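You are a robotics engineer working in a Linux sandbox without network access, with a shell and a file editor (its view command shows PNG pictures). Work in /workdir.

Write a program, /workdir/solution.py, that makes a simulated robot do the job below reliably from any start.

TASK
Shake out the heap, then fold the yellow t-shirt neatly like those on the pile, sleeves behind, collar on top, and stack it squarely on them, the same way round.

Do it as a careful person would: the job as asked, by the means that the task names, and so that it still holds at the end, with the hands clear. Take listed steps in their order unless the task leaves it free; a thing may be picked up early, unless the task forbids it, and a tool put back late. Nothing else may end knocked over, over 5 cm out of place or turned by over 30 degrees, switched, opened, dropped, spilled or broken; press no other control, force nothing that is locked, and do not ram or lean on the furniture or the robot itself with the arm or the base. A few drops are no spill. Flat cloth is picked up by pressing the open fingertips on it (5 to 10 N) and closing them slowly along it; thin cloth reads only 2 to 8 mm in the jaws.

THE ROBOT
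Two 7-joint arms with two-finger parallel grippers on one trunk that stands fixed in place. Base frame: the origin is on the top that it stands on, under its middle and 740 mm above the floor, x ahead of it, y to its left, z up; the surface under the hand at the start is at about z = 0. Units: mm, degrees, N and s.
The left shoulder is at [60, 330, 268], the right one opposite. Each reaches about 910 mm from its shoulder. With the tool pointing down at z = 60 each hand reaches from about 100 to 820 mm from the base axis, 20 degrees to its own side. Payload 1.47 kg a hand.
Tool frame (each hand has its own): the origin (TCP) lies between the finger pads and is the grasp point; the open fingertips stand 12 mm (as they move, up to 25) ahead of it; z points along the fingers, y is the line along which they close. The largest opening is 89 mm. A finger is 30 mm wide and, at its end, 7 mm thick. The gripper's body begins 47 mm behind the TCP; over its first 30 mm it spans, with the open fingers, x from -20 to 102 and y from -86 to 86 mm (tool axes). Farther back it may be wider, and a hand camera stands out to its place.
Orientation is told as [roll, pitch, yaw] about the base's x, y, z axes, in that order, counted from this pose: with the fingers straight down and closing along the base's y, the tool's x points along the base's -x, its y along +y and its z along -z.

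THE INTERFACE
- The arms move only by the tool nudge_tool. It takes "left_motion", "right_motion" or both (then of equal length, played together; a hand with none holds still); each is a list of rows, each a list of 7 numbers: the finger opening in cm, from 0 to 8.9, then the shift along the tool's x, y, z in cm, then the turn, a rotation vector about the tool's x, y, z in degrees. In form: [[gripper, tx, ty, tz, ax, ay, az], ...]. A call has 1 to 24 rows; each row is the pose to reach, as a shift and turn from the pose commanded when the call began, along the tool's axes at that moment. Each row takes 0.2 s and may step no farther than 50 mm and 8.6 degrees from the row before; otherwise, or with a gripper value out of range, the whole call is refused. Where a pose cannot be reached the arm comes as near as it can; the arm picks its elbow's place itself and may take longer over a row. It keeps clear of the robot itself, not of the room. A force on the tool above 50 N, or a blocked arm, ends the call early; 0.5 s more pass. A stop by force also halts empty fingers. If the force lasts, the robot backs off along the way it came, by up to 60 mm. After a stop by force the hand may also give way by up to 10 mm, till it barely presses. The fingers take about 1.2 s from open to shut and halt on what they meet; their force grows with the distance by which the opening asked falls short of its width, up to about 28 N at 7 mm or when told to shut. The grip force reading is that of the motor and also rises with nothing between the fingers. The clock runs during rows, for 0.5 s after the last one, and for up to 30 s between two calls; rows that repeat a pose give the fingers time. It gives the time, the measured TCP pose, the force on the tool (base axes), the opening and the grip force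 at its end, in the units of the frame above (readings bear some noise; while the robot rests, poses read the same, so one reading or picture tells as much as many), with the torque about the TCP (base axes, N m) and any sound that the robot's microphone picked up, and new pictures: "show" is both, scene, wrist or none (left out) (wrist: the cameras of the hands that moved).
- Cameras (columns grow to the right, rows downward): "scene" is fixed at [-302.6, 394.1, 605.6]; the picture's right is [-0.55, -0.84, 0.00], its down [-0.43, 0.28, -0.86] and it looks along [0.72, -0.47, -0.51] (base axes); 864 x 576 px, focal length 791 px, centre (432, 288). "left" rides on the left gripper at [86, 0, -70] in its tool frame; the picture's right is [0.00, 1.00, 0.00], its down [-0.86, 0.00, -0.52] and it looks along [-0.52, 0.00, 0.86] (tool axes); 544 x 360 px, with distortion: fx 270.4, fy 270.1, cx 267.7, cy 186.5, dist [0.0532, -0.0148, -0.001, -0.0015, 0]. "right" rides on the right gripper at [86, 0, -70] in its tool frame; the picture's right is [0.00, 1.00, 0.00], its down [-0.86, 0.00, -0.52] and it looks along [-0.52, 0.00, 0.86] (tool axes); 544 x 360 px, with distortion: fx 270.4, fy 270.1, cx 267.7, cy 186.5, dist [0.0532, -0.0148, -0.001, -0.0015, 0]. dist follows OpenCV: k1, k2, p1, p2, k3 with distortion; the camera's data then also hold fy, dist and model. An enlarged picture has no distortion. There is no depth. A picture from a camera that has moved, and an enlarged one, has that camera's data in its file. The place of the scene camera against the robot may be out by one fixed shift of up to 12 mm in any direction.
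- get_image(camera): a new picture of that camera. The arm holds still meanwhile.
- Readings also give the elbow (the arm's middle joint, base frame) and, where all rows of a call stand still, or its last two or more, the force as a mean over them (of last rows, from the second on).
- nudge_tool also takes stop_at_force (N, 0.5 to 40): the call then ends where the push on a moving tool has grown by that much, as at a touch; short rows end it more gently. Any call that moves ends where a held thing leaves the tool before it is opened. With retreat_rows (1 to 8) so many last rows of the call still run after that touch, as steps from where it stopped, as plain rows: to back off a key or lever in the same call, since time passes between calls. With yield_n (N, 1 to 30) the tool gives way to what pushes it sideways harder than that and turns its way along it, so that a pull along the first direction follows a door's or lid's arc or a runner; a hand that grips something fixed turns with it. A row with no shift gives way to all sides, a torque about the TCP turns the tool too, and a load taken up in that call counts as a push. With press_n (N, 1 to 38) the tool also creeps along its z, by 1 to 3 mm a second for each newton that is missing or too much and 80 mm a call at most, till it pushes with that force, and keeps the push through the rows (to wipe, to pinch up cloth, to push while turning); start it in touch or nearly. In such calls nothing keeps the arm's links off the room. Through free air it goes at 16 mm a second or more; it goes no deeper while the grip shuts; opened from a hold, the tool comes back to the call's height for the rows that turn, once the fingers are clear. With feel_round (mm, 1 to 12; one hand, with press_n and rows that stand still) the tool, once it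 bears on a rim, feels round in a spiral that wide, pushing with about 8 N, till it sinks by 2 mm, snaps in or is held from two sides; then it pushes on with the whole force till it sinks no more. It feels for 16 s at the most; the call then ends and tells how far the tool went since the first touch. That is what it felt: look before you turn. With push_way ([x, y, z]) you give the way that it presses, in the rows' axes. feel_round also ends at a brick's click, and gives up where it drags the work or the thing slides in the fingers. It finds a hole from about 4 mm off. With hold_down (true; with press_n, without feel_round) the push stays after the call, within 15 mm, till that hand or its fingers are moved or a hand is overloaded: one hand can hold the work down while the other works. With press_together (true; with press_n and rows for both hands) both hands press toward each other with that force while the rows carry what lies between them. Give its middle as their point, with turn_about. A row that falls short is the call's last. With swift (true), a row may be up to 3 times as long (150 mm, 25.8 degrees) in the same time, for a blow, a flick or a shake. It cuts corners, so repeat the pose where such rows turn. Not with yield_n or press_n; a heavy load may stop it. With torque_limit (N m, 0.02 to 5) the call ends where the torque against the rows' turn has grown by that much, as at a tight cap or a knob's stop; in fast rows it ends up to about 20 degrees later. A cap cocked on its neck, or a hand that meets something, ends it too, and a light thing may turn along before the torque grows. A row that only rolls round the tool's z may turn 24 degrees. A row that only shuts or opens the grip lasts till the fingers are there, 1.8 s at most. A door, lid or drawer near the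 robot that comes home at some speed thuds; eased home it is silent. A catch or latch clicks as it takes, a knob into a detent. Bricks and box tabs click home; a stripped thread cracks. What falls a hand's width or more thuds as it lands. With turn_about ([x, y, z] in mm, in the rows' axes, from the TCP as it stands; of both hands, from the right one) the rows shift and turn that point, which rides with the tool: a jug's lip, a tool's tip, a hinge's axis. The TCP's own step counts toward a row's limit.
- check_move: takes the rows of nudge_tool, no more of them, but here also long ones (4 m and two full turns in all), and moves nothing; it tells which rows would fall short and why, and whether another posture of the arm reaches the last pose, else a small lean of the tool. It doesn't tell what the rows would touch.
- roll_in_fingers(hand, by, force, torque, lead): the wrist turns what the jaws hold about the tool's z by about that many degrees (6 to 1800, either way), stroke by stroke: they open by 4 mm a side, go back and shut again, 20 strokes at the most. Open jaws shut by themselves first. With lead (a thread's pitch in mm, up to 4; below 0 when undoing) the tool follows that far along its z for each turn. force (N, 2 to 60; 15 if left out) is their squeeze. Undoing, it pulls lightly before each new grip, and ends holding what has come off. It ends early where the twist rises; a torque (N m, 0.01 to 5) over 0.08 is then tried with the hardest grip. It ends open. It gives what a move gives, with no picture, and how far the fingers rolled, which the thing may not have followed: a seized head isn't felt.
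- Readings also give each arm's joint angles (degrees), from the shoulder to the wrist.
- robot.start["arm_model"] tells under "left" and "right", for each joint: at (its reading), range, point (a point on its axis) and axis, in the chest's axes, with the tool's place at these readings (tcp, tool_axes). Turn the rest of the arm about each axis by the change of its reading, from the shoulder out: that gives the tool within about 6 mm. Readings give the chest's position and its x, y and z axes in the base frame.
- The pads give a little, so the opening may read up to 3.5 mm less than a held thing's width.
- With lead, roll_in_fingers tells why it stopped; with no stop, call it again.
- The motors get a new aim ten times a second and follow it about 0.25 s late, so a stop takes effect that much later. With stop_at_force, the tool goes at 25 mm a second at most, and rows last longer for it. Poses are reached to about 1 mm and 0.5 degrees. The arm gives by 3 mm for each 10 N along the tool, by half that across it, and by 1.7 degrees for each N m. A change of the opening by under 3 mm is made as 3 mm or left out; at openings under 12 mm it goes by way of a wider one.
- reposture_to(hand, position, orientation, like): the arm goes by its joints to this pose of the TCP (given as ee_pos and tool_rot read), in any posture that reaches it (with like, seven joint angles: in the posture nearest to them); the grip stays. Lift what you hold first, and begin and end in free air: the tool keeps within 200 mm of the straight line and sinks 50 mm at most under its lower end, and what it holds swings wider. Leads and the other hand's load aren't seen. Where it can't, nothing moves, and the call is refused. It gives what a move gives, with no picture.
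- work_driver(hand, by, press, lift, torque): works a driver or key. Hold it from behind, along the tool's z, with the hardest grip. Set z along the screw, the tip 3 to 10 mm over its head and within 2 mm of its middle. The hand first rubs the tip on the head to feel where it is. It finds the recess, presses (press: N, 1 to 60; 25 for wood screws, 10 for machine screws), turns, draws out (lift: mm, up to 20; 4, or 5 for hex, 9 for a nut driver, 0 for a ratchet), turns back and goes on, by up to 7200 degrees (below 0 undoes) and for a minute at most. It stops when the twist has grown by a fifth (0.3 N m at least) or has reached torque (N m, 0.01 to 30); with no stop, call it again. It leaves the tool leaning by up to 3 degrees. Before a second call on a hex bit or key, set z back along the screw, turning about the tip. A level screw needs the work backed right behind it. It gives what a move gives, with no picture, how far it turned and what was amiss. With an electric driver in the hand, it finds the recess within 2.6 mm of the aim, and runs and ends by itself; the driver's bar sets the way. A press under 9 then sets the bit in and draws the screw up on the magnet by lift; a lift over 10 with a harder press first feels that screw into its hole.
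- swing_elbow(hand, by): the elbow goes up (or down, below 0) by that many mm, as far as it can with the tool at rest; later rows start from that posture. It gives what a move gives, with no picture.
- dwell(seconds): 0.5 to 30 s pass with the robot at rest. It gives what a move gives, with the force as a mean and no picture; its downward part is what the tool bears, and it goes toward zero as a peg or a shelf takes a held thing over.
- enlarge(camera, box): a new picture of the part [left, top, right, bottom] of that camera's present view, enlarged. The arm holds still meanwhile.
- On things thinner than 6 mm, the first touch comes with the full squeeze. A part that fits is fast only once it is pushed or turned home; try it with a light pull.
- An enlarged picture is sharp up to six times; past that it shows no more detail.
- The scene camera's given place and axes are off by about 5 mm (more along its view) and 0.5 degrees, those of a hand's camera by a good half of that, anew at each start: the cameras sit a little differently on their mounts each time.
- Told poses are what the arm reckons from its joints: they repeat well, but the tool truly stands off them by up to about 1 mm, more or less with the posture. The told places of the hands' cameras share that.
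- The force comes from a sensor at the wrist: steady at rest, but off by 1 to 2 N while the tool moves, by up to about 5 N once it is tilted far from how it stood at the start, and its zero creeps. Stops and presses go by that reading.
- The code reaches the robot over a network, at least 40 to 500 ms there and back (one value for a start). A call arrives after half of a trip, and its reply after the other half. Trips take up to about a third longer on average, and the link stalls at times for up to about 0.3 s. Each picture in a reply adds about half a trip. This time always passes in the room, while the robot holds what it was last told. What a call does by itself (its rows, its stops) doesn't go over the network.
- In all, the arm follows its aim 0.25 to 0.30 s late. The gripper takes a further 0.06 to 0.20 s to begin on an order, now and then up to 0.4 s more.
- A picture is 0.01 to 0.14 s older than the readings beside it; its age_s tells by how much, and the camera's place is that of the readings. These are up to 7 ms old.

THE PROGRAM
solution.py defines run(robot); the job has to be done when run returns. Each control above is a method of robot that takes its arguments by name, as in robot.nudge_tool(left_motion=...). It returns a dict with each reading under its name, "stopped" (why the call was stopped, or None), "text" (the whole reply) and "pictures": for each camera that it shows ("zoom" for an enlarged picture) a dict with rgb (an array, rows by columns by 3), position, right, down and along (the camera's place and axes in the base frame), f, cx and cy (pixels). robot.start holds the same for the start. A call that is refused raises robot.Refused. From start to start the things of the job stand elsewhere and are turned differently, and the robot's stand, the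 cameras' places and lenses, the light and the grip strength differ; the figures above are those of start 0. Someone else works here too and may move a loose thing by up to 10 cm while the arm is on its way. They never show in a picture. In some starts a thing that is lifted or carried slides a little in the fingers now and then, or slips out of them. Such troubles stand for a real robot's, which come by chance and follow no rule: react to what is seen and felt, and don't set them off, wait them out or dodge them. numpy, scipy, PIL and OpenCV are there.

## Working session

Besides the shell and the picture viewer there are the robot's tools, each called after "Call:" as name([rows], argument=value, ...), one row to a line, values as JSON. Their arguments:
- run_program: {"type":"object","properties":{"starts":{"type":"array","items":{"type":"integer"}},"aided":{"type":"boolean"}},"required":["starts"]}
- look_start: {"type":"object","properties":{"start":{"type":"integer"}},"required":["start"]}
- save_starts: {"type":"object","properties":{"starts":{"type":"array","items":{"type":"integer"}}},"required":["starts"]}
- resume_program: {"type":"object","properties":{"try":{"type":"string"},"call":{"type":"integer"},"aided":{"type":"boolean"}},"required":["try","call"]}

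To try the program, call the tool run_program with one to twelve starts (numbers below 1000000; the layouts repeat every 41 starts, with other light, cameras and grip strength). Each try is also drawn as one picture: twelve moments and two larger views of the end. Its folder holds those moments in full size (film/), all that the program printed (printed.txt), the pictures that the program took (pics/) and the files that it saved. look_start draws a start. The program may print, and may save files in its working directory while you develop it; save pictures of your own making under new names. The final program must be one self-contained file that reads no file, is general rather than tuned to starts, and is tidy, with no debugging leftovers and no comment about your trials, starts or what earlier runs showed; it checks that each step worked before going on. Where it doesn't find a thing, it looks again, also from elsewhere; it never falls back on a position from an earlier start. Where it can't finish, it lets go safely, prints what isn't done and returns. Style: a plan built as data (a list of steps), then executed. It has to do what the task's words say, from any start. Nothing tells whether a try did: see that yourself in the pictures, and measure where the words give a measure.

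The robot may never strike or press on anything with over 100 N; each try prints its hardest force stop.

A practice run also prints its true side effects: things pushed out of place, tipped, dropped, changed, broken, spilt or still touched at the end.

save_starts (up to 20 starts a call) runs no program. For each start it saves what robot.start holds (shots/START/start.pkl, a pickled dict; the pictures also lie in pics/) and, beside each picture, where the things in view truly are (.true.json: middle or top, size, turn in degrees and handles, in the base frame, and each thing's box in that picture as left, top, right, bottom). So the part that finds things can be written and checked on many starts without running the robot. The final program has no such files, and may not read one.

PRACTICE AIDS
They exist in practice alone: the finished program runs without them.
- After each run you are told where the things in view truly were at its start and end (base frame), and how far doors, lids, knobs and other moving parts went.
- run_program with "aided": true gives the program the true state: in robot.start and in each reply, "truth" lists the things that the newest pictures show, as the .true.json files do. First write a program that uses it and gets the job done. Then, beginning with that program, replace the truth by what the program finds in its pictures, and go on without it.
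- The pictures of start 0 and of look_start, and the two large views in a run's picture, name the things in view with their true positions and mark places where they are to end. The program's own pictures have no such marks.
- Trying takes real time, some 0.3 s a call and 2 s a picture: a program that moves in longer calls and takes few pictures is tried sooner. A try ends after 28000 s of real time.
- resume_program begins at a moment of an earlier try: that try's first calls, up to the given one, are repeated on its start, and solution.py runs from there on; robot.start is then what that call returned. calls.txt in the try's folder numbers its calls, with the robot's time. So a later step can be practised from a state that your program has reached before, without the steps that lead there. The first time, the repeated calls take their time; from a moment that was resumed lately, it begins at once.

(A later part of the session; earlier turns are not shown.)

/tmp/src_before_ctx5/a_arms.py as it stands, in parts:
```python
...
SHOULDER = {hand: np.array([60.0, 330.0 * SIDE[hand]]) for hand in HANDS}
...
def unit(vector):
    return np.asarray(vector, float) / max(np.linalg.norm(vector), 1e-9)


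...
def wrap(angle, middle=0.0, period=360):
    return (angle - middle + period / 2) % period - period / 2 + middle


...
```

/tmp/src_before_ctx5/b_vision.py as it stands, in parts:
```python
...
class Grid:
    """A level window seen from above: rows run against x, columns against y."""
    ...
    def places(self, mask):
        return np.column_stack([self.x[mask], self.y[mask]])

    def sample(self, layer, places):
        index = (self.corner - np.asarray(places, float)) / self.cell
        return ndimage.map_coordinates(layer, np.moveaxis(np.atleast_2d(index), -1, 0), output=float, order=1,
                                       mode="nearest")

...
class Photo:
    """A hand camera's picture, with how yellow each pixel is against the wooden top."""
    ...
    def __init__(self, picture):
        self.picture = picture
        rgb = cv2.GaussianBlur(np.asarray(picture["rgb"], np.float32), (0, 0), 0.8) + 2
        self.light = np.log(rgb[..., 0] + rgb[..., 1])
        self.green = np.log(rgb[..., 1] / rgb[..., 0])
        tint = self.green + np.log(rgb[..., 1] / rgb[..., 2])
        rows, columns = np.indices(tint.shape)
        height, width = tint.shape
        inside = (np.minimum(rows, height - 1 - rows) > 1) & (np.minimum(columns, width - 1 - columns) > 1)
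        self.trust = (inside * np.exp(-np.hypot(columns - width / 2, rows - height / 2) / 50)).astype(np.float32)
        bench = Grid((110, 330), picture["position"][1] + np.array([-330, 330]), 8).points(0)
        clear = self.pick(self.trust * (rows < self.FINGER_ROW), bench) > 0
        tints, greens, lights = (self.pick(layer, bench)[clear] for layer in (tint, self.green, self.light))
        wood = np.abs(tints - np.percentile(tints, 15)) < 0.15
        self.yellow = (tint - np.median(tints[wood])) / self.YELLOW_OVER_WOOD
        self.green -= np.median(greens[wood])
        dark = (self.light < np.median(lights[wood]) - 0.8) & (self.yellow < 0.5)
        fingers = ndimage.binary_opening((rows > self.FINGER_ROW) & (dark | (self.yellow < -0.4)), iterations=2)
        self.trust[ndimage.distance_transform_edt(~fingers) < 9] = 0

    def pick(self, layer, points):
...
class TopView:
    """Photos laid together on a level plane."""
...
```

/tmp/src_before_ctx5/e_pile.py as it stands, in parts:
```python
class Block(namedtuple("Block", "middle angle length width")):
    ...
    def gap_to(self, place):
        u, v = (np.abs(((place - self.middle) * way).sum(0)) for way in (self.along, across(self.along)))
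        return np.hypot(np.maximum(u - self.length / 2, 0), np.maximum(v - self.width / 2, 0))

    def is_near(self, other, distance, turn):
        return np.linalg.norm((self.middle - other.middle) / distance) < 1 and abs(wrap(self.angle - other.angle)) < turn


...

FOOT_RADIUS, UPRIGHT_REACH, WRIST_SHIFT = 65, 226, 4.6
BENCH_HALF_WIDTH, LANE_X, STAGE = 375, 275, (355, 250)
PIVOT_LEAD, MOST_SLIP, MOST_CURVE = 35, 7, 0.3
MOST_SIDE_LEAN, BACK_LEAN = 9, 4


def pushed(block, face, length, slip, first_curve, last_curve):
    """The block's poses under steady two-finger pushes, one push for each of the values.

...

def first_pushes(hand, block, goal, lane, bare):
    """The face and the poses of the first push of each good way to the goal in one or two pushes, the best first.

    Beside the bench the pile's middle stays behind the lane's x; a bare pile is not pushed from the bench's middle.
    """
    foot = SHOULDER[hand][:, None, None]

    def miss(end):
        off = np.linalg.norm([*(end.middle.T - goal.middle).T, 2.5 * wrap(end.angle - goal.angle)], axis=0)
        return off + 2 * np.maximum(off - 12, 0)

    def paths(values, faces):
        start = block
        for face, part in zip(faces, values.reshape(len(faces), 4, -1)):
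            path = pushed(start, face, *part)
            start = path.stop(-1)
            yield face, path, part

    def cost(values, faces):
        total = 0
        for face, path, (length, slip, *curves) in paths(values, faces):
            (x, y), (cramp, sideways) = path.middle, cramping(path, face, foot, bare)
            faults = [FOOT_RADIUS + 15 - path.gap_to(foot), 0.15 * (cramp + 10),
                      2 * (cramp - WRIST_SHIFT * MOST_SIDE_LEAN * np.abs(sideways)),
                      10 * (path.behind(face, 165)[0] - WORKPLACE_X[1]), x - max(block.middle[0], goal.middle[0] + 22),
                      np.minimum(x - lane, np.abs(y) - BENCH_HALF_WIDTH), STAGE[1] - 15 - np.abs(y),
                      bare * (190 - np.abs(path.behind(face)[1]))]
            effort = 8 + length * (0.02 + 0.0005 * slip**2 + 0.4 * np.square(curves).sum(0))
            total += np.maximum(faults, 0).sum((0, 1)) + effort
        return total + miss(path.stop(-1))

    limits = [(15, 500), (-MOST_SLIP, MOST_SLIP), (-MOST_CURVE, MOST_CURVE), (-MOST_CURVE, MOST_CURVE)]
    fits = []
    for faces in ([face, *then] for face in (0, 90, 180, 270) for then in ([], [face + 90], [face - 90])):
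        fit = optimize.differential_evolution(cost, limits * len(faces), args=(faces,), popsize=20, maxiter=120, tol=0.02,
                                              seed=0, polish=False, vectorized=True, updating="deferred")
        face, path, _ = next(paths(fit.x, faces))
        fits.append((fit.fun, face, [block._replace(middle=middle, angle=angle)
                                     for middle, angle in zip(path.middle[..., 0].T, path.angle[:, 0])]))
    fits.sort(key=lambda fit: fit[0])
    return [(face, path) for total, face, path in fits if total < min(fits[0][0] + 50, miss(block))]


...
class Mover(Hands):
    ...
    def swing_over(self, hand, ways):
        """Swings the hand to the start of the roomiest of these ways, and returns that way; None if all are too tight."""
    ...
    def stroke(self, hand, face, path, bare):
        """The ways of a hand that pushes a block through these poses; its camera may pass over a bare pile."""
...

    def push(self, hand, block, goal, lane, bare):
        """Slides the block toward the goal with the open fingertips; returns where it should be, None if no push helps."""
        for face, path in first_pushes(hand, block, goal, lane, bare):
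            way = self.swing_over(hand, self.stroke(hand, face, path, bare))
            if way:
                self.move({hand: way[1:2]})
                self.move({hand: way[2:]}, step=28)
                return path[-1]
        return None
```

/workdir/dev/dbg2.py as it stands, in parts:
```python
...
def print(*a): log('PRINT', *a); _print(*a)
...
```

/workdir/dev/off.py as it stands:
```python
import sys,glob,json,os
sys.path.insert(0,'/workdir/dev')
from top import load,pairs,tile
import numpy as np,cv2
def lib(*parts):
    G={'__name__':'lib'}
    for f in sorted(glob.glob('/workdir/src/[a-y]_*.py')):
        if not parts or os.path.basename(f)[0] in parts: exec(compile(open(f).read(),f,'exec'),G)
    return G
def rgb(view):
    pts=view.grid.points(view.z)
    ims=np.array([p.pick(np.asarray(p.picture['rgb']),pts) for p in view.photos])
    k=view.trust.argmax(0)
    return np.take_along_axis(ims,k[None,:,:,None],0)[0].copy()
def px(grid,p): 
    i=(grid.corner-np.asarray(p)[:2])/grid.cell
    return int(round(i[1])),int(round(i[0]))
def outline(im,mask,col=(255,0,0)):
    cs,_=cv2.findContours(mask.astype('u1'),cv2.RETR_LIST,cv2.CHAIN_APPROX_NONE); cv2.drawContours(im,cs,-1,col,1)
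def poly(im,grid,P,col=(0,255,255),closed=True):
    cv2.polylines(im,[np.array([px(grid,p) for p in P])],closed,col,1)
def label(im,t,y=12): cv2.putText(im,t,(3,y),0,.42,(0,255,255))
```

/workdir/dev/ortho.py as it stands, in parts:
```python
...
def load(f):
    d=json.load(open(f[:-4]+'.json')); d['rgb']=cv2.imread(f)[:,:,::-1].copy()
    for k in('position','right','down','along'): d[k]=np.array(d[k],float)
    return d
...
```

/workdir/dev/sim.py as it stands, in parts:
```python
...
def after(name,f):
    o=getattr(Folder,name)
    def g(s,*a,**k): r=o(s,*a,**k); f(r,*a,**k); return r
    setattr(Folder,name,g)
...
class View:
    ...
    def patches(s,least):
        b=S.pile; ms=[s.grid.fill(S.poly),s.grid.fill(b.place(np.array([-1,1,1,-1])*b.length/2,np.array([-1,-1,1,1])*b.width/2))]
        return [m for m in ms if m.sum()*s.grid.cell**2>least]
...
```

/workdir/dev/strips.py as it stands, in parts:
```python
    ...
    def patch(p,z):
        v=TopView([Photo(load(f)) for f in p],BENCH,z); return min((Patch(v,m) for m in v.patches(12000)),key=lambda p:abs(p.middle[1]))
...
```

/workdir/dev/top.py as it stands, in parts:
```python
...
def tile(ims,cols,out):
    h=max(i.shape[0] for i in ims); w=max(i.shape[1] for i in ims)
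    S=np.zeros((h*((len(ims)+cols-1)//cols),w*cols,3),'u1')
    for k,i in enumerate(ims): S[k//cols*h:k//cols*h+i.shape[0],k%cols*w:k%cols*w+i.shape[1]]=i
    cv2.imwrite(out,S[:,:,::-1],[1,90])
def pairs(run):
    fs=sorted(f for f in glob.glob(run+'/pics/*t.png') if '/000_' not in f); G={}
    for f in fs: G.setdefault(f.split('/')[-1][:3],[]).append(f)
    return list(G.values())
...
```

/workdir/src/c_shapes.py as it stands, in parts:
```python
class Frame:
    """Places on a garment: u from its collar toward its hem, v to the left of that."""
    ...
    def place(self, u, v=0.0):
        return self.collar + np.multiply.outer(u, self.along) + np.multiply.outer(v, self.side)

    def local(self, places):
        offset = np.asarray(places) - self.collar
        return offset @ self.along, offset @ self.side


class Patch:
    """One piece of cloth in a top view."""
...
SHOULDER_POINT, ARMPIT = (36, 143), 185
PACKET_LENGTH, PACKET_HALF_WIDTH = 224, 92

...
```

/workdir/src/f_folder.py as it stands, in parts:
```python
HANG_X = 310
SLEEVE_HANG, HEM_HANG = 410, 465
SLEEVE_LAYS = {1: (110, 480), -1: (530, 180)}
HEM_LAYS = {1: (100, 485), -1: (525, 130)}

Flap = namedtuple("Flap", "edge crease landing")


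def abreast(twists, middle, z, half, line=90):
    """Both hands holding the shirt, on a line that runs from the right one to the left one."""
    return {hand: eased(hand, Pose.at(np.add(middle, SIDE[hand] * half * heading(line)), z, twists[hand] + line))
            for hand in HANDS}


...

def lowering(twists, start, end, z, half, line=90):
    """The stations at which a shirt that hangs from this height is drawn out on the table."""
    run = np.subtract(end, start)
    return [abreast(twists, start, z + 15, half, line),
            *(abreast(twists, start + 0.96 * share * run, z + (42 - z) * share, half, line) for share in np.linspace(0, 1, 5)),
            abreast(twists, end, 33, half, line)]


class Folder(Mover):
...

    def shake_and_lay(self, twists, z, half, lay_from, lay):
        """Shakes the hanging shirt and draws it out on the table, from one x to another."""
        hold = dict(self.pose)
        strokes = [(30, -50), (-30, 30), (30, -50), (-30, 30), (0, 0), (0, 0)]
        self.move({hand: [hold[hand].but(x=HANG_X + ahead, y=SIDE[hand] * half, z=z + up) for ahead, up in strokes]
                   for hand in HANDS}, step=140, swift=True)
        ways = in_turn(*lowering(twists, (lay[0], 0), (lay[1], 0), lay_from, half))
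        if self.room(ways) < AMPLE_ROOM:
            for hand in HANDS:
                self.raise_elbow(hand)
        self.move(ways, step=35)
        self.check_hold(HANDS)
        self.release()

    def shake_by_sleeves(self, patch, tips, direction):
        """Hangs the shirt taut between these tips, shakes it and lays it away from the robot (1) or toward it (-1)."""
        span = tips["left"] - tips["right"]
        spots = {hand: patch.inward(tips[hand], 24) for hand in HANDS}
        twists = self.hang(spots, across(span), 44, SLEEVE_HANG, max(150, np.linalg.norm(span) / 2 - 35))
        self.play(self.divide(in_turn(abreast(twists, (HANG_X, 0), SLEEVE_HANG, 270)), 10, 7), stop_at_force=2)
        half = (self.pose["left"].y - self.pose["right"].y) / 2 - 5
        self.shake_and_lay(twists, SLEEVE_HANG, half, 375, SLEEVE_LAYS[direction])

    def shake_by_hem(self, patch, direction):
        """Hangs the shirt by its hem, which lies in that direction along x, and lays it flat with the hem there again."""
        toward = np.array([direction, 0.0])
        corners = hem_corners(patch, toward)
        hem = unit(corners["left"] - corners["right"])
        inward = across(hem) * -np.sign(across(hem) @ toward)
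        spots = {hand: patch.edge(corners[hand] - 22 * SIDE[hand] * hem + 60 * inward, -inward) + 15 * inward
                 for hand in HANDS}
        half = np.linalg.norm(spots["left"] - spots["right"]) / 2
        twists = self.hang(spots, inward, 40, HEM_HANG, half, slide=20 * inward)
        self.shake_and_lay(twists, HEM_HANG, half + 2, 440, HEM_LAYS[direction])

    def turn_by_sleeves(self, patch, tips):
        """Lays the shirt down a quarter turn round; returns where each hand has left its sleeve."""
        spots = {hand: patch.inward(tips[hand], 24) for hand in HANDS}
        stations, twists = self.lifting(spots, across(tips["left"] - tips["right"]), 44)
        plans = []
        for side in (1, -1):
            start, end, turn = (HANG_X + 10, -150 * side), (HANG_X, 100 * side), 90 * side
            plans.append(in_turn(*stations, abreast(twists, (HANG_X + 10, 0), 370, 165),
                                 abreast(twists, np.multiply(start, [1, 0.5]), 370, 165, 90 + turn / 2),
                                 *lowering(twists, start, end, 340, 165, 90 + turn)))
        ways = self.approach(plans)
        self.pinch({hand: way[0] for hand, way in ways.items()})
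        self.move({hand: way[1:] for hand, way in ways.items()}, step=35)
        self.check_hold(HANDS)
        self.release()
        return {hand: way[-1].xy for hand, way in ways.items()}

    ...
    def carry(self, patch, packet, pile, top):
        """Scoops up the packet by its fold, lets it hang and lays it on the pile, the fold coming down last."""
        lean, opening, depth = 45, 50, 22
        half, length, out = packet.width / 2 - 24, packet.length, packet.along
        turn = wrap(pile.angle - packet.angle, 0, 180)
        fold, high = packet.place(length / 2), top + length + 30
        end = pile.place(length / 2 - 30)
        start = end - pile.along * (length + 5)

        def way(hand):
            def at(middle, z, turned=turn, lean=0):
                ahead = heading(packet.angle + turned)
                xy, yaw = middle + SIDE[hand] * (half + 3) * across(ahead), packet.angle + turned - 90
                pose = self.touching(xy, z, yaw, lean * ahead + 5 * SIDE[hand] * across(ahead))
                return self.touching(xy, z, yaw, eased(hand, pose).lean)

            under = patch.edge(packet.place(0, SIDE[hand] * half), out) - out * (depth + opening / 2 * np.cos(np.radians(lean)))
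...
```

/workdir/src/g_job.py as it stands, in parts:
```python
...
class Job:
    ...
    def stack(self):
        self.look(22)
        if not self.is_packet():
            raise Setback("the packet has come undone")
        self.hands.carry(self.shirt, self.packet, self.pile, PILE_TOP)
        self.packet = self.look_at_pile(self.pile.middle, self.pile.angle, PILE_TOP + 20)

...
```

View /workdir/pics/a.jpg

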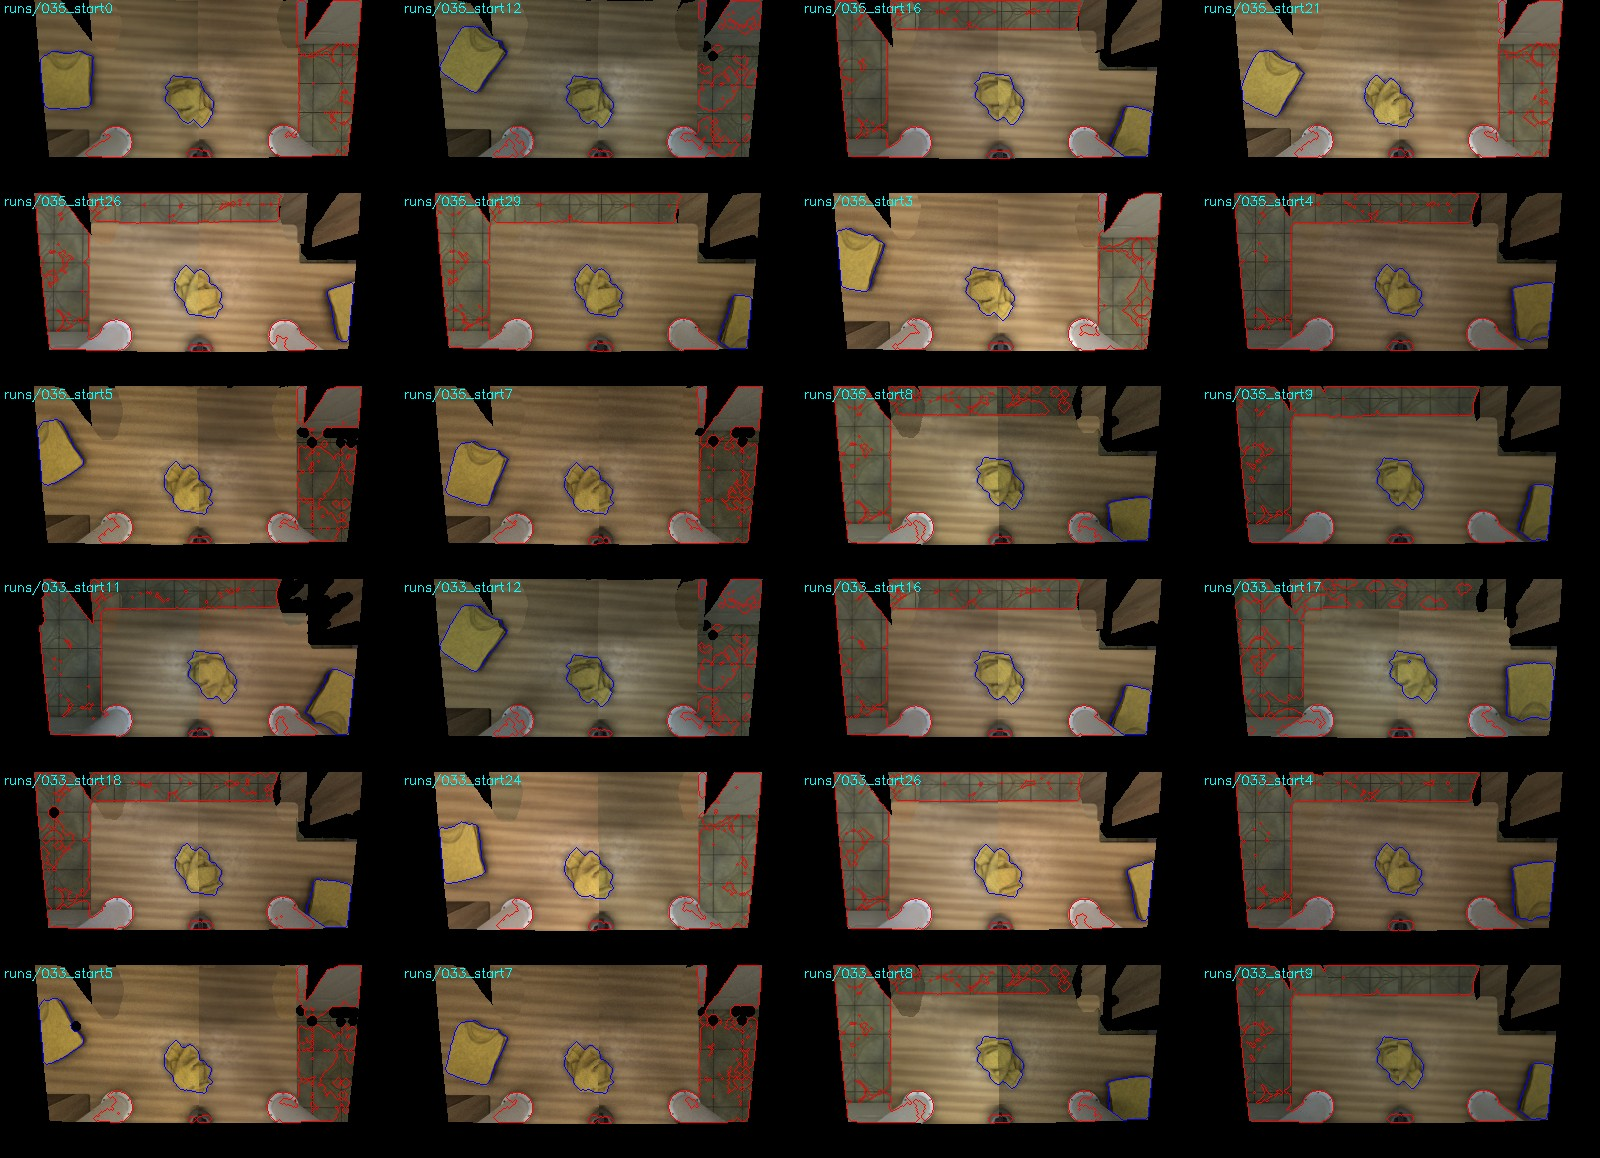

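```bash
cd /workdir && python - <<'EOF'
import re
p='src/b_vision.py'; s=open(p).read()
old='''        fingers = ndimage.binary_opening((rows > self.FINGER_ROW) & (dark | (self.yellow < -0.4)), iterations=2)
'''
new='''        fingers = ndimage.binary_opening((rows > self.FINGER_ROW) & (dark | (self.yellow < -0.4)), iterations=2)
        fingers = ndimage.binary_propagation(fingers & (rows > height - 8), mask=fingers)
'''
assert old in s; open(p,'w').write(s.replace(old,new))
EOF
cat > dev/lane.py <<'EOF'
import sys; sys.path.insert(0,'/workdir/dev')
from off import *
G=lib(); G.pop('__name__'); globals().update(G)
ims=[]
for r in sys.argv[1:]:
    P=pairs(r); c=load([p[0] for p in P if len(p)==1][0]); s=np.sign(c['position'][1])
    g=Grid((-150,620),(250,850) if s>0 else (-850,-250),3)
    v=TopView([Photo(c)],g,0)
    floor=ndimage.binary_opening(v.seen&(v.green>0.12)&~ndimage.binary_dilation(v.cloth,iterations=3),iterations=3)
    im=rgb(v); im[~v.seen]=0; outline(im,floor); outline(im,v.cloth,(0,0,255))
    pl=g.places(floor&(np.abs(g.y*s-500)<60)&(g.x>200))
    print(r,s,np.percentile(pl[:,0],3) if len(pl) else None,len(pl))
    label(im,r[5:]); ims.append(im)
tile(ims,8,'/workdir/pics/a.jpg')
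EOF
python dev/lane.py runs/035_* runs/033_*
```

```text
runs/035_start0 1.0 None 0
runs/035_start12 1.0 None 0
runs/035_start16 -1.0 353.0 2311
runs/035_start21 1.0 None 0
runs/035_start26 -1.0 353.0 1565
runs/035_start29 -1.0 347.0 2453
runs/035_start3 1.0 None 0
runs/035_start4 -1.0 356.0 2417
runs/035_start5 1.0 None 0
runs/035_start7 1.0 None 0
runs/035_start8 -1.0 350.0 497
runs/035_start9 -1.0 350.0 3034
runs/033_start11 -1.0 356.0 2455
runs/033_start12 1.0 None 0
runs/033_start16 -1.0 352.94 2367
runs/033_start17 -1.0 380.0 242
runs/033_start18 -1.0 353.0 688
runs/033_start24 1.0 None 0
runs/033_start26 -1.0 353.0 1554
runs/033_start4 -1.0 356.0 2408
runs/033_start5 1.0 None 0
runs/033_start7 1.0 None 0
runs/033_start8 -1.0 350.0 540
runs/033_start9 -1.0 350.0 3011
```

View /workdir/pics/a.jpg

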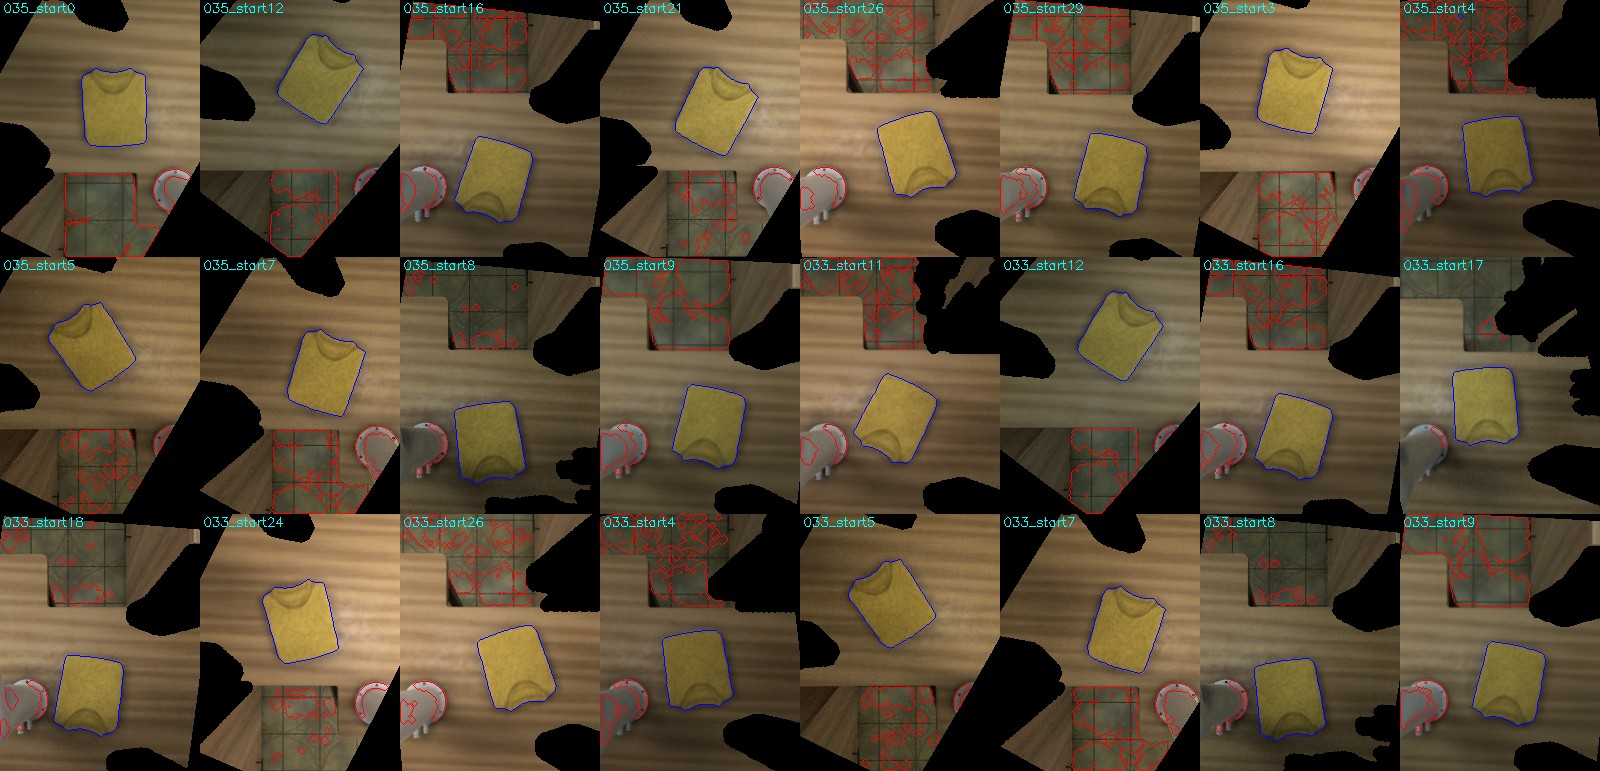

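```bash
cd /workdir && cat > dev/lane.py <<'EOF'
import sys; sys.path.insert(0,'/workdir/dev')
from off import *
G=lib(); G.pop('__name__'); globals().update(G)
for r in sys.argv[1:]:
    P=pairs(r); c=load([p[0] for p in P if len(p)==1][0]); s=np.sign(c['position'][1])
    g=Grid((-150,620),(120,850) if s>0 else (-850,-120),1.5)
    v=TopView([Photo(c)],g,42)
    ps=[Patch(v,m) for m in v.patches(15000)]
    p=min(ps,key=lambda p:abs(p.area-38000))
    top=(v.seen&(v.green<0.07))|(p.depth_map>-12)
    xs=np.arange(200,500,10.)
    sh=[g.sample(top,np.column_stack([np.full(10,x),s*np.linspace(440,530,10)])).mean() for x in xs]
    print(r[5:].ljust(12),s,[int(q.area) for q in ps],''.join(str(int(9*x+.5)) for x in sh))
EOF
python dev/lane.py runs/035_* runs/033_* runs/032_*
```

```text
035_start0   1.0 [35831] 999999999999999999999999999999
035_start12  1.0 [35390] 999999999999999999999999999999
035_start16  -1.0 [36276] 999999999999900000000000000000
035_start21  1.0 [35545] 999999999999999999999999999999
035_start26  -1.0 [36767] 999999999999940000000000000000
035_start29  -1.0 [35367] 999999999999300000000000000000
035_start3   1.0 [36121] 999999999999999999999999999999
035_start4   -1.0 [35115] 999999999999900000000000000000
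035_start5   1.0 [35583] 999999999999999999999999999999
035_start7   1.0 [35766] 999999999999999999999999999994
035_start8   -1.0 [36447] 999999999999900000000000000000
035_start9   -1.0 [35527] 999999999999900000000000000000
033_start11  -1.0 [36200] 999999999999922111111111111000
033_start12  1.0 [35451] 999999999999999999999999999999
033_start16  -1.0 [36175] 999999999999900000000000000000
033_start17  -1.0 [35025] 999999999999944411111111111000
033_start18  -1.0 [34906] 999999999999900000000000000000
033_start24  1.0 [35838] 999999999999999999999999999999
033_start26  -1.0 [36760] 999999999999940000000000000000
033_start4   -1.0 [35133] 999999999999900000000000000000
033_start5   1.0 [35671] 999999999999999999999999999999
033_start7   1.0 [35743] 999999999999999999999999999995
033_start8   -1.0 [36438] 999999999999900000000000000000
033_start9   -1.0 [35543] 999999999999900000000000000000
032_start0   1.0 [35775] 999999999999999999999999999999
032_start1   1.0 [35136] 999999999999999999999999999999
032_start11  -1.0 [36166] 999999999999922111111111111000
032_start18  -1.0 [34836] 999999999999900000000000000000
032_start2   1.0 [36452] 999999999999999999999999999999
032_start26  -1.0 [36778] 999999999999940000000000000000
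032_start3   1.0 [36177] 999999999999999999999999999999
032_start4   -1.0 [35086] 999999999999900000000000000000
032_start5   1.0 [35676] 999999999999999999999999999999
032_start6   1.0 [34542] 999999999999999999999999999999
032_start8   -1.0 [36393] 999999999999900000000000000000
032_start9   -1.0 [35489] 999999999999900000000000000000
```

```bash
cd /workdir && for s in 5 7 21 4 8; do echo "--- $s"; grep -E "PUSH|PILE|piles|=====.*(push|stack)|SHORT|STOP|PRINT" runs/035_start$s/log.txt | grep -v "stop_at_force" | cut -c1-170; done
```

```text
--- 5
    piles [([358.0, 573.0, 31.0], -146.0), ([363.0, 578.0, 10.0], -149.0)]
PILE [353.2, 572.9] -146.2 216.0 174.4 expected [349.7, 538.8]
===== push the pile near
    piles [([358.0, 573.0, 31.0], -146.0), ([363.0, 578.0, 10.0], -149.0)]
PILE [354.5, 574.1] -146.3 216.4 174.4 expected [353.2, 572.9] 213.8
PUSH 0 [354.5, 574.1] -146.3 -> [273.6, 523.1] -156.4 r 407.0
    piles [([270.0, 518.0, 31.0], -154.0), ([275.0, 522.0, 10.0], -157.0)]
PILE [266.4, 519.3] -153.6 215.9 174.4 expected [273.6, 523.1] 203.6
PUSH 90 [266.4, 519.3] -153.6 -> [355.1, 249.9] -177.0 r 281.5
    piles [([357.0, 250.0, 31.0], -177.0), ([366.0, 252.0, 10.0], -180.0)]
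PILE [354.2, 252.9] -176.0 215.0 171.7 expected [355.1, 249.9] 183.0
===== stack the shirt
    piles [([357.0, 250.0, 31.0], -177.0), ([366.0, 252.0, 10.0], -180.0)]
PILE [357.3, 251.8] -174.0 232.0 184.9 expected [354.2, 252.9] 184.0
===== push the pile back
    piles [([357.0, 250.0, 31.0], -177.0), ([366.0, 252.0, 10.0], -180.0)]
PILE [357.3, 252.1] -174.3 232.2 184.6 expected [354.2, 252.9] 184.0
PUSH 270 [357.3, 252.1] -174.3 -> [354.6, 574.1] -146.2 r 310.9
    piles [([334.0, 560.0, 31.0], -144.0), ([339.0, 559.0, 10.0], -146.0)]
PILE [333.9, 564.2] -141.9 234.4 183.9 expected [354.6, 574.1] 213.8
PUSH 90 [333.9, 564.2] -141.9 -> [345.9, 554.5] -145.4 r 378.9
    piles [([343.0, 550.0, 31.0], -146.0), ([349.0, 549.0, 10.0], -148.0)]
PILE [344.2, 553.9] -145.1 234.8 183.4 expected [345.9, 554.5] 214.6
PUSH 270 [344.2, 553.9] -145.1 -> [335.9, 566.5] -147.6 r 363.2
    piles [([328.0, 565.0, 31.0], -144.0), ([333.0, 564.0, 10.0], -146.0)]
PILE [328.6, 569.0] -142.6 233.9 183.4 expected [335.9, 566.5] 212.4
PUSH 90 [328.6, 569.0] -142.6 -> [340.2, 558.9] -145.5 r 381.4
    piles [([338.0, 554.0, 31.0], -147.0), ([343.0, 553.0, 10.0], -148.0)]
PILE [339.0, 557.4] -146.1 234.2 183.3 expected [340.2, 558.9] 214.5
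PUSH 180 [339.0, 557.4] -146.1 -> [357.1, 573.2] -146.5 r 237.2
    SHORT 
PRINT push the pile back the left hand did not reach its place
--- 7
    piles [([279.0, 479.0, 31.0], 162.0), ([289.0, 481.0, 10.0], 159.0)]
PILE [274.9, 474.8] 161.8 218.4 174.6 expected [273.4, 470.5]
===== push the pile near
    piles [([279.0, 479.0, 31.0], 162.0), ([289.0, 481.0, 10.0], 159.0)]
PILE [275.3, 474.6] 161.9 218.1 174.6 expected [274.9, 474.8] 161.8
PUSH 0 [275.3, 474.6] 161.9 -> [197.0, 507.5] -173.4 r 322.8
    piles [([191.0, 493.0, 31.0], -172.0), ([202.0, 503.0, 10.0], -175.0)]
PILE [185.1, 487.7] -172.2 225.4 175.4 expected [197.0, 507.5] 186.6
PUSH 90 [185.1, 487.7] -172.2 -> [325.0, 236.0] -172.3 r 176.6
#123 [1608s t=287.3] nudge  STOP stopped in row 11 (left hand): the force on the tool passed its limit at 51 N (the readings are from after the stop); the commanded pose 
PRINT push the pile near stopped in row 11 (left hand): the force on the tool passed its limit at 51 N (the readings are from after the stop); the commanded pose is now t
--- 21
    piles [([289.0, 501.0, 31.0], 153.0), ([298.0, 505.0, 10.0], 150.0)]
PILE [291.5, 502.8] 152.9 217.0 174.1 expected [292.4, 489.0]
===== push the pile near
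    piles [([289.0, 501.0, 31.0], 153.0), ([298.0, 505.0, 10.0], 150.0)]
PILE [290.9, 503.3] 152.7 217.3 174.4 expected [291.5, 502.8] 152.9
PUSH 0 [290.9, 503.3] 152.7 -> [196.7, 554.8] -176.0 r 349.4
    piles [([193.0, 536.0, 31.0], -180.0), ([202.0, 539.0, 10.0], 178.0)]
PILE [190.8, 538.4] 180.0 219.1 174.5 expected [196.7, 554.8] 184.0
PUSH 180 [190.8, 538.4] 180.0 -> [282.5, 543.1] 177.5 r 208.6
    piles [([282.0, 536.0, 31.0], 178.0), ([286.0, 538.0, 10.0], 176.0)]
PILE [281.0, 538.2] 178.0 213.4 174.6 expected [282.5, 543.1] 177.5
PUSH 90 [281.0, 538.2] 178.0 -> [354.8, 250.1] -176.8 r 263.9
    piles [([353.0, 247.0, 31.0], -178.0), ([358.0, 250.0, 10.0], -180.0)]
PILE [352.1, 247.8] -177.7 213.9 172.1 expected [354.8, 250.1] 183.2
===== stack the shirt
    piles [([352.0, 247.0, 31.0], -178.0), ([358.0, 250.0, 10.0], -180.0)]
PILE [352.1, 252.1] -180.0 237.1 178.7 expected [352.1, 247.8] 182.3
===== push the pile back
    piles [([352.0, 247.0, 31.0], -178.0), ([358.0, 250.0, 10.0], -180.0)]
PILE [352.1, 252.2] -179.9 237.0 178.9 expected [352.1, 247.8] 182.3
PUSH 270 [352.1, 252.2] -179.9 -> [306.0, 502.2] 163.0 r 228.2
    piles [([330.0, 495.0, 31.0], 165.0), ([332.0, 491.0, 10.0], 165.0)]
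PILE [329.8, 504.6] 163.5 237.0 180.6 expected [306.0, 502.2] 163.0
PUSH 0 [329.8, 504.6] 163.5 -> [282.2, 510.9] 153.4 r 355.6
    piles [([277.0, 512.0, 31.0], 153.0), ([281.0, 514.0, 10.0], 154.0)]
PILE [277.6, 522.4] 151.2 241.0 180.1 expected [282.2, 510.9] 153.4
PUSH 180 [277.6, 522.4] 151.2 -> [294.1, 509.5] 153.0 r 266.2
    piles [([290.0, 501.0, 31.0], 154.0), ([292.0, 503.0, 10.0], 154.0)]
PILE [293.4, 509.9] 152.0 236.0 181.1 expected [294.1, 509.5] 153.0
--- 4
    piles [([151.0, -535.0, 31.0], 9.0), ([140.0, -546.0, 10.0], 6.0)]
PILE [152.4, -536.1] 8.6 215.1 172.9 expected [161.0, -496.0]
===== push the pile near
    piles [([151.0, -535.0, 31.0], 9.0), ([140.0, -546.0, 10.0], 6.0)]
PILE [151.9, -537.7] 8.5 216.0 173.1 expected [152.4, -536.1] 8.6
PUSH 0 [151.9, -537.7] 8.5 -> [265.7, -528.0] 8.6 r 228.0
    piles [([272.0, -517.0, 31.0], 11.0), ([262.0, -529.0, 10.0], 9.0)]
PILE [275.9, -518.5] 10.8 219.4 172.7 expected [265.7, -528.0] 8.6
PUSH 180 [275.9, -518.5] 10.8 -> [215.2, -536.2] -7.5 r 355.7
    piles [([216.0, -524.0, 31.0], -6.0), ([212.0, -524.0, 10.0], -6.0)]
PILE [218.8, -526.5] -5.0 213.3 172.7 expected [215.2, -536.2] -7.5
PUSH 90 [218.8, -526.5] -5.0 -> [353.3, -249.1] -3.3 r 223.7
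    piles [([336.0, -248.0, 31.0], -5.0)]
PILE [339.0, -247.0] -4.6 211.1 168.4 expected [353.3, -249.1] -3.3
===== stack the shirt
    piles [([336.0, -248.0, 31.0], -5.0), ([333.0, -243.0, 10.0], -7.0)]
PILE [337.6, -244.7] -0.8 209.2 180.2 expected [339.0, -247.0] -4.6
===== push the pile back
    piles [([336.0, -248.0, 31.0], -5.0), ([333.0, -243.0, 10.0], -7.0)]
PILE [337.5, -244.5] -0.6 209.0 180.4 expected [339.0, -247.0] -4.6
PUSH 270 [337.5, -244.5] -0.6 -> [214.8, -555.6] -10.4 r 213.3
    piles [([231.0, -558.0, 31.0], -9.0), ([229.0, -551.0, 10.0], -9.0)]
PILE [232.8, -561.0] -5.4 215.3 182.6 expected [214.8, -555.6] -10.4
PUSH 180 [232.8, -561.0] -5.4 -> [151.4, -542.3] 8.2 r 289.1
    piles [([152.0, -551.0, 31.0], 6.0), ([146.0, -556.0, 10.0], 6.0)]
PILE [152.0, -553.7] 10.1 212.8 183.1 expected [151.4, -542.3] 8.2
--- 8
    piles [([66.0, -511.0, 31.0], 8.0), ([55.0, -521.0, 10.0], 6.0)]
PILE [67.0, -512.1] 4.4 221.9 172.3 expected [106.0, -487.9]
===== push the pile near
    piles [([66.0, -511.0, 31.0], 8.0), ([55.0, -521.0, 10.0], 6.0)]
PILE [67.8, -514.7] 7.8 218.2 175.5 expected [67.0, -512.1] 4.4
PUSH 0 [67.8, -514.7] 7.8 -> [376.7, -334.5] 23.1 r 195.4
    piles [([377.0, -321.0, 31.0], 25.0), ([371.0, -327.0, 10.0], 24.0)]
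PILE [380.2, -323.8] 25.8 217.4 177.3 expected [376.7, -334.5] 23.1
PUSH 90 [380.2, -323.8] 25.8 -> [351.5, -245.3] 0.6 r 293.1
    piles [([356.0, -240.0, 31.0], 0.0), ([348.0, -243.0, 10.0], -2.0)]
PILE [359.2, -241.5] -0.2 215.9 174.4 expected [351.5, -245.3] 0.6
===== stack the shirt
    piles [([356.0, -240.0, 31.0], 0.0), ([348.0, -243.0, 10.0], -2.0)]
PILE [363.9, -238.2] 0.7 224.8 202.7 expected [359.2, -241.5] -0.2
===== push the pile back
    piles [([356.0, -240.0, 31.0], 0.0), ([348.0, -243.0, 10.0], -2.0)]
PILE [364.6, -238.1] 0.5 223.4 202.3 expected [359.2, -241.5] -0.2
PUSH 270 [364.6, -238.1] 0.5 -> [207.8, -541.8] -22.7 r 220.9
    piles [([205.0, -540.0, 31.0], -21.0), ([199.0, -537.0, 10.0], -22.0)]
PILE [216.3, -545.0] -18.7 232.3 199.0 expected [207.8, -541.8] -22.7
PUSH 180 [216.3, -545.0] -18.7 -> [67.7, -514.8] 7.8 r 212.4
    piles [([71.0, -526.0, 31.0], 8.0), ([64.0, -530.0, 10.0], 6.0)]
PILE [75.2, -528.3] 8.2 228.3 202.6 expected [67.7, -514.8] 7.8
```

```bash
cd /workdir && cp -r src /tmp/src_037 && python - <<'EOF'
def sub(p, *pairs):
    s=open(p).read()
    for old,new in pairs:
        assert s.count(old)==1,(p,old,s.count(old))
        s=s.replace(old,new)
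    open(p,'w').write(s)

sub('src/c_shapes.py',('PACKET_LENGTH, PACKET_HALF_WIDTH = 224, 92','PACKET_LENGTH, PACKET_HALF_WIDTH = 224, 89'))

sub('src/f_folder.py',
('''SLEEVE_LAYS = {1: (110, 480), -1: (530, 180)}
HEM_LAYS = {1: (100, 485), -1: (525, 130)}

Flap = namedtuple("Flap", "edge crease landing")
''','''
Flap = namedtuple("Flap", "edge crease landing")
Lay = namedtuple("Lay", "start end high low lean")

SLEEVE_LAYS = {1: Lay((110, 0), (480, 0), 375, 33, 0), -1: Lay((530, 0), (180, 0), 375, 33, 0)}
HEM_LAYS = {1: Lay((100, 0), (477, 0), 440, 50, 20), -1: Lay((525, 0), (130, 0), 440, 50, 20)}
'''),
('''def abreast(twists, middle, z, half, line=90):''','''def abreast(twists, middle, z, half, line=90, lean=(0, 0)):'''),
('''z, twists[hand] + line))
''','''z, twists[hand] + line, lean))
'''),
('''def lowering(twists, start, end, z, half, line=90):
    """The stations at which a shirt that hangs from this height is drawn out on the table."""
    run = np.subtract(end, start)
    return [abreast(twists, start, z + 15, half, line),
            *(abreast(twists, start + 0.96 * share * run, z + (42 - z) * share, half, line) for share in np.linspace(0, 1, 5)),
            abreast(twists, end, 33, half, line)]
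''','''def lowering(twists, lay, half, line=90):
    """The stations at which a hanging shirt is drawn out on the table, the wrists leaning back over it at the end."""
    run = np.subtract(lay.end, lay.start)
    back = -lay.lean * unit(run)
    return [abreast(twists, lay.start, lay.high + 15, half, line),
            *(abreast(twists, lay.start + 0.96 * share * run, lay.high + (lay.low + 9 - lay.high) * share, half, line,
                      back * max(2 * share - 1, 0)) for share in np.linspace(0, 1, 5)),
            abreast(twists, lay.end, lay.low, half, line, back)]
'''),
('''    def shake_and_lay(self, twists, z, half, lay_from, lay):
        """Shakes the hanging shirt and draws it out on the table, from one x to another."""''',
'''    def shake_and_lay(self, twists, z, half, lay):
        """Shakes the hanging shirt and draws it out on the table."""'''),
('lowering(twists, (lay[0], 0), (lay[1], 0), lay_from, half))','lowering(twists, lay, half))'),
('half, 375, SLEEVE_LAYS[direction])','half, SLEEVE_LAYS[direction])'),
('half + 2, 440, HEM_LAYS[direction])','half + 2, HEM_LAYS[direction])'),
('''            start, end, turn = (HANG_X + 10, -150 * side), (HANG_X, 100 * side), 90 * side
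''','''            lay = Lay((HANG_X + 10, -150 * side), (HANG_X, 100 * side), 340, 33, 0)
'''),
('''                                 abreast(twists, np.multiply(start, [1, 0.5]), 370, 165, 90 + turn / 2),
                                 *lowering(twists, start, end, 340, 165, 90 + turn)))''',
'''                                 abreast(twists, (HANG_X + 10, -75 * side), 370, 165, 90 + 45 * side),
                                 *lowering(twists, lay, 165, 90 + 90 * side)))'''),
('''        half, length, out = packet.width / 2 - 24, packet.length, packet.along
        turn = wrap(pile.angle - packet.angle, 0, 180)
        fold, high = packet.place(length / 2), top + length + 30
        end = pile.place(length / 2 - 30)
        start = end - pile.along * (length + 5)
''','''        half, out = packet.width / 2 - 24, packet.along
        length = packet.length + 3 - 11 * (pile.along @ out)
        turn = wrap(pile.angle - packet.angle, 0, 180)
        fold, high = packet.place(packet.length / 2), top + length + 30
        end = pile.place(length / 2 - 24, 4)
        start = end - pile.along * (length + 12)
'''),
)

sub('src/e_pile.py',
('''    def is_near(self, other, distance, turn):
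        return np.linalg.norm((self.middle - other.middle) / distance) < 1 and abs(wrap(self.angle - other.angle)) < turn
''','''    def off(self, other, slack):
        """How far it is from the other block, in units of the slack in x, in y and in angle."""
        errors = np.stack([*(self.middle.T - other.middle).T, wrap(self.angle - other.angle)], axis=-1)
        return np.linalg.norm(errors / slack, axis=-1)

    def moved_like(self, before, after):
        """This block, shifted and turned as the one is against the other."""
        shift = Frame(before.middle, before.angle).local(after.middle)
        return self._replace(middle=self.place(*shift), angle=self.angle + wrap(after.angle - before.angle))
'''),
('''FOOT_RADIUS, UPRIGHT_REACH, WRIST_SHIFT = 65, 226, 4.6
BENCH_HALF_WIDTH, LANE_X, STAGE = 375, 275, (355, 250)
''','''def table_end(patch):
    """How far ahead the wooden top reaches beside the bench, on the side of this pile."""
    view = patch.view
    top = (view.seen & (view.green < 0.07)) | (patch.depth_map > -12)
    across_lane = np.sign(patch.middle[1]) * np.linspace(440, 530, 10)
    return next((x for x in range(int(patch.middle[0]), 480, 5)
                 if view.grid.sample(top, [(x, y) for y in across_lane]).mean() < 0.6), 480)


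FOOT_CLEARANCE, UPRIGHT_REACH, WRIST_SHIFT = 100, 226, 4.6
BENCH_HALF_WIDTH, STAGE = 375, (355, 250)
'''),
('''def first_pushes(hand, block, goal, lane, bare):
    """The face and the poses of the first push of each good way to the goal in one or two pushes, the best first.

    Beside the bench the pile's middle stays behind the lane's x; a bare pile is not pushed from the bench's middle.
    """
    foot = SHOULDER[hand][:, None, None]

    def miss(end):
        off = np.linalg.norm([*(end.middle.T - goal.middle).T, 2.5 * wrap(end.angle - goal.angle)], axis=0)
        return off + 2 * np.maximum(off - 12, 0)
''','''def first_pushes(hand, block, trip):
    """The face and the poses of the first push of each good way to the goal in one or two pushes, the best first.

    Beside the bench the pile's middle stays behind the lane's x; a bare pile is not pushed from the bench's middle.
    """
    goal, slack, lane, bare = trip
    foot = SHOULDER[hand][:, None, None]
    clearance = min(FOOT_CLEARANCE, block.gap_to(SHOULDER[hand]), goal.gap_to(SHOULDER[hand]))

    def miss(end):
        off = end.off(goal, slack)
        return 20 * off + 50 * np.maximum(off - 0.5, 0)
'''),
('[FOOT_RADIUS + 15 - path.gap_to(foot),','[2 * (clearance - path.gap_to(foot)),'),
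('x - max(block.middle[0], goal.middle[0] + 22),','x - max(block.middle[0], goal.middle[0] + 22, STAGE[0] + 30),'),
('''    fits = []
    for faces in ([face, *then] for face in (0, 90, 180, 270) for then in ([], [face + 90], [face - 90])):
''','''    turns = [()] if block.off(goal, slack) < NEAR_ENOUGH else [(), (90,), (-90,)]
    fits = []
    for faces in (face + np.array([0, *turn]) for face in (0, 90, 180, 270) for turn in turns):
'''),
('''MOST_SIDE_LEAN, BACK_LEAN = 9, 4
''','''MOST_SIDE_LEAN, BACK_LEAN = 9, 4
NEAR_ENOUGH = 1.5

Trip = namedtuple("Trip", "goal slack lane bare")
'''),
('''    def push(self, hand, block, goal, lane, bare):''','''    def push(self, hand, block, trip):'''),
('''in first_pushes(hand, block, goal, lane, bare):
            way = self.swing_over(hand, self.stroke(hand, face, path, bare))''','''in first_pushes(hand, block, trip):
            way = self.swing_over(hand, self.stroke(hand, face, path, trip.bare))'''),
)
EOF
grep -n "#12[0-9]\|#13[0-9]" runs/035_start5/log.txt | tail -5 | cut -c1-260; tail -8 runs/035_start5/log.txt | cut -c1-300
```

```text
196:#134 [1526s t=295.1] nudge   | l [498, 333, 294] [0, -5, -86] F[-0.3, -1.0, 0.1] w6.8 e71 j4,-8,-6,115,4,73,90 | r [502, 193, 294] [-16, -4, 94] F[0.5, 1.3, -0.6] w7.2 e200 j43,34,15,65,-20,70,146
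197:#135 [1565s t=298.9] nudge   | l [273, 317, 83] [-15, -4, -85] F[0.9, -1.6, 2.4] w7.2 e-13 j4,-24,-6,165,3,54,92 | r [277, 175, 82] [0, -5, 94] F[0.7, 1.6, 1.9] w7.6 e160 j47,24,20,114,-10,39,159
198:#136 [1578s t=300.4] nudge   | l [273, 318, 82] [-16, -4, -85] F[-0.5, -0.2, 0.7] w34.0 e-10 j4,-24,-6,165,3,55,91 | r [276, 174, 80] [0, -5, 94] F[-0.3, -0.1, -0.2] w33.6 e160 j47,24,21,114,-10,39,158
199:#137 [1588s t=302.4] nudge   | l [261, 316, 183] [-26, -3, -86] F[-0.1, 0.2, 0.4] w34.0 e-33 j4,-28,-4,150,3,84,93 | r [264, 176, 181] [0, -5, 94] F[-0.1, 0.0, -0.1] w33.6 e129 j46,15,23,109,-4,53,157
200:#139 [1594s t=307.0] nudge {'swift': True}  | r [398, -299, 403] [-4, 9, -25] F[0.2, 0.2, -0.8] w88.8 e39 j43,-19,-30,103,-7,104,-141
    room 4 [(0, 'left', 'joint', (-4, 4, [-42, -27, -8, 185, 5, 20, 160], [206, 469, 23, 394, -6, 2, 79]))]
#165 [1777s t=388.6] repos {'like': [-44, -24, 0, 150, 0, 82, 170]}  | l [206, 469, 163] [-5, 28, 33] F[-0.3, 0.4, 0.7] w88.8 e10 j-45,-24,1,150,0,82,170
#166 [1779s t=390.4] nudge   | l [206, 470, 38] [-5, 0, 34] F[-0.4, -0.2, 0.3] w78.8 e4 j-53,-31,10,181,20,32,152
    SHORT 
PRINT push the pile back the left hand did not reach its place
#167 [1780s t=391.2] nudge   | l [206, 470, 38] [-5, 0, 34] F[-0.4, -0.1, 0.3] w78.8 e4 j-53,-31,10,181,20,32,152 | r [398, -299, 403] [-4, 9, -25] F[0.1, 0.2, -0.7] w88.8 e39 j43,-19,-30,103,-7,103,-140
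#168 [1781s t=392.6] nudge   | l [205, 469, 160] [10, 21, 36] F[0.2, 0.0, 0.3] w78.8 e17 j-62,-36,27,156,4,76,170 | r [398, -299, 403] [-4, 9, -26] F[-0.2, 0.6, -0.5] w88.8 e38 j43,-19,-30,103,-7,103,-140
END
```

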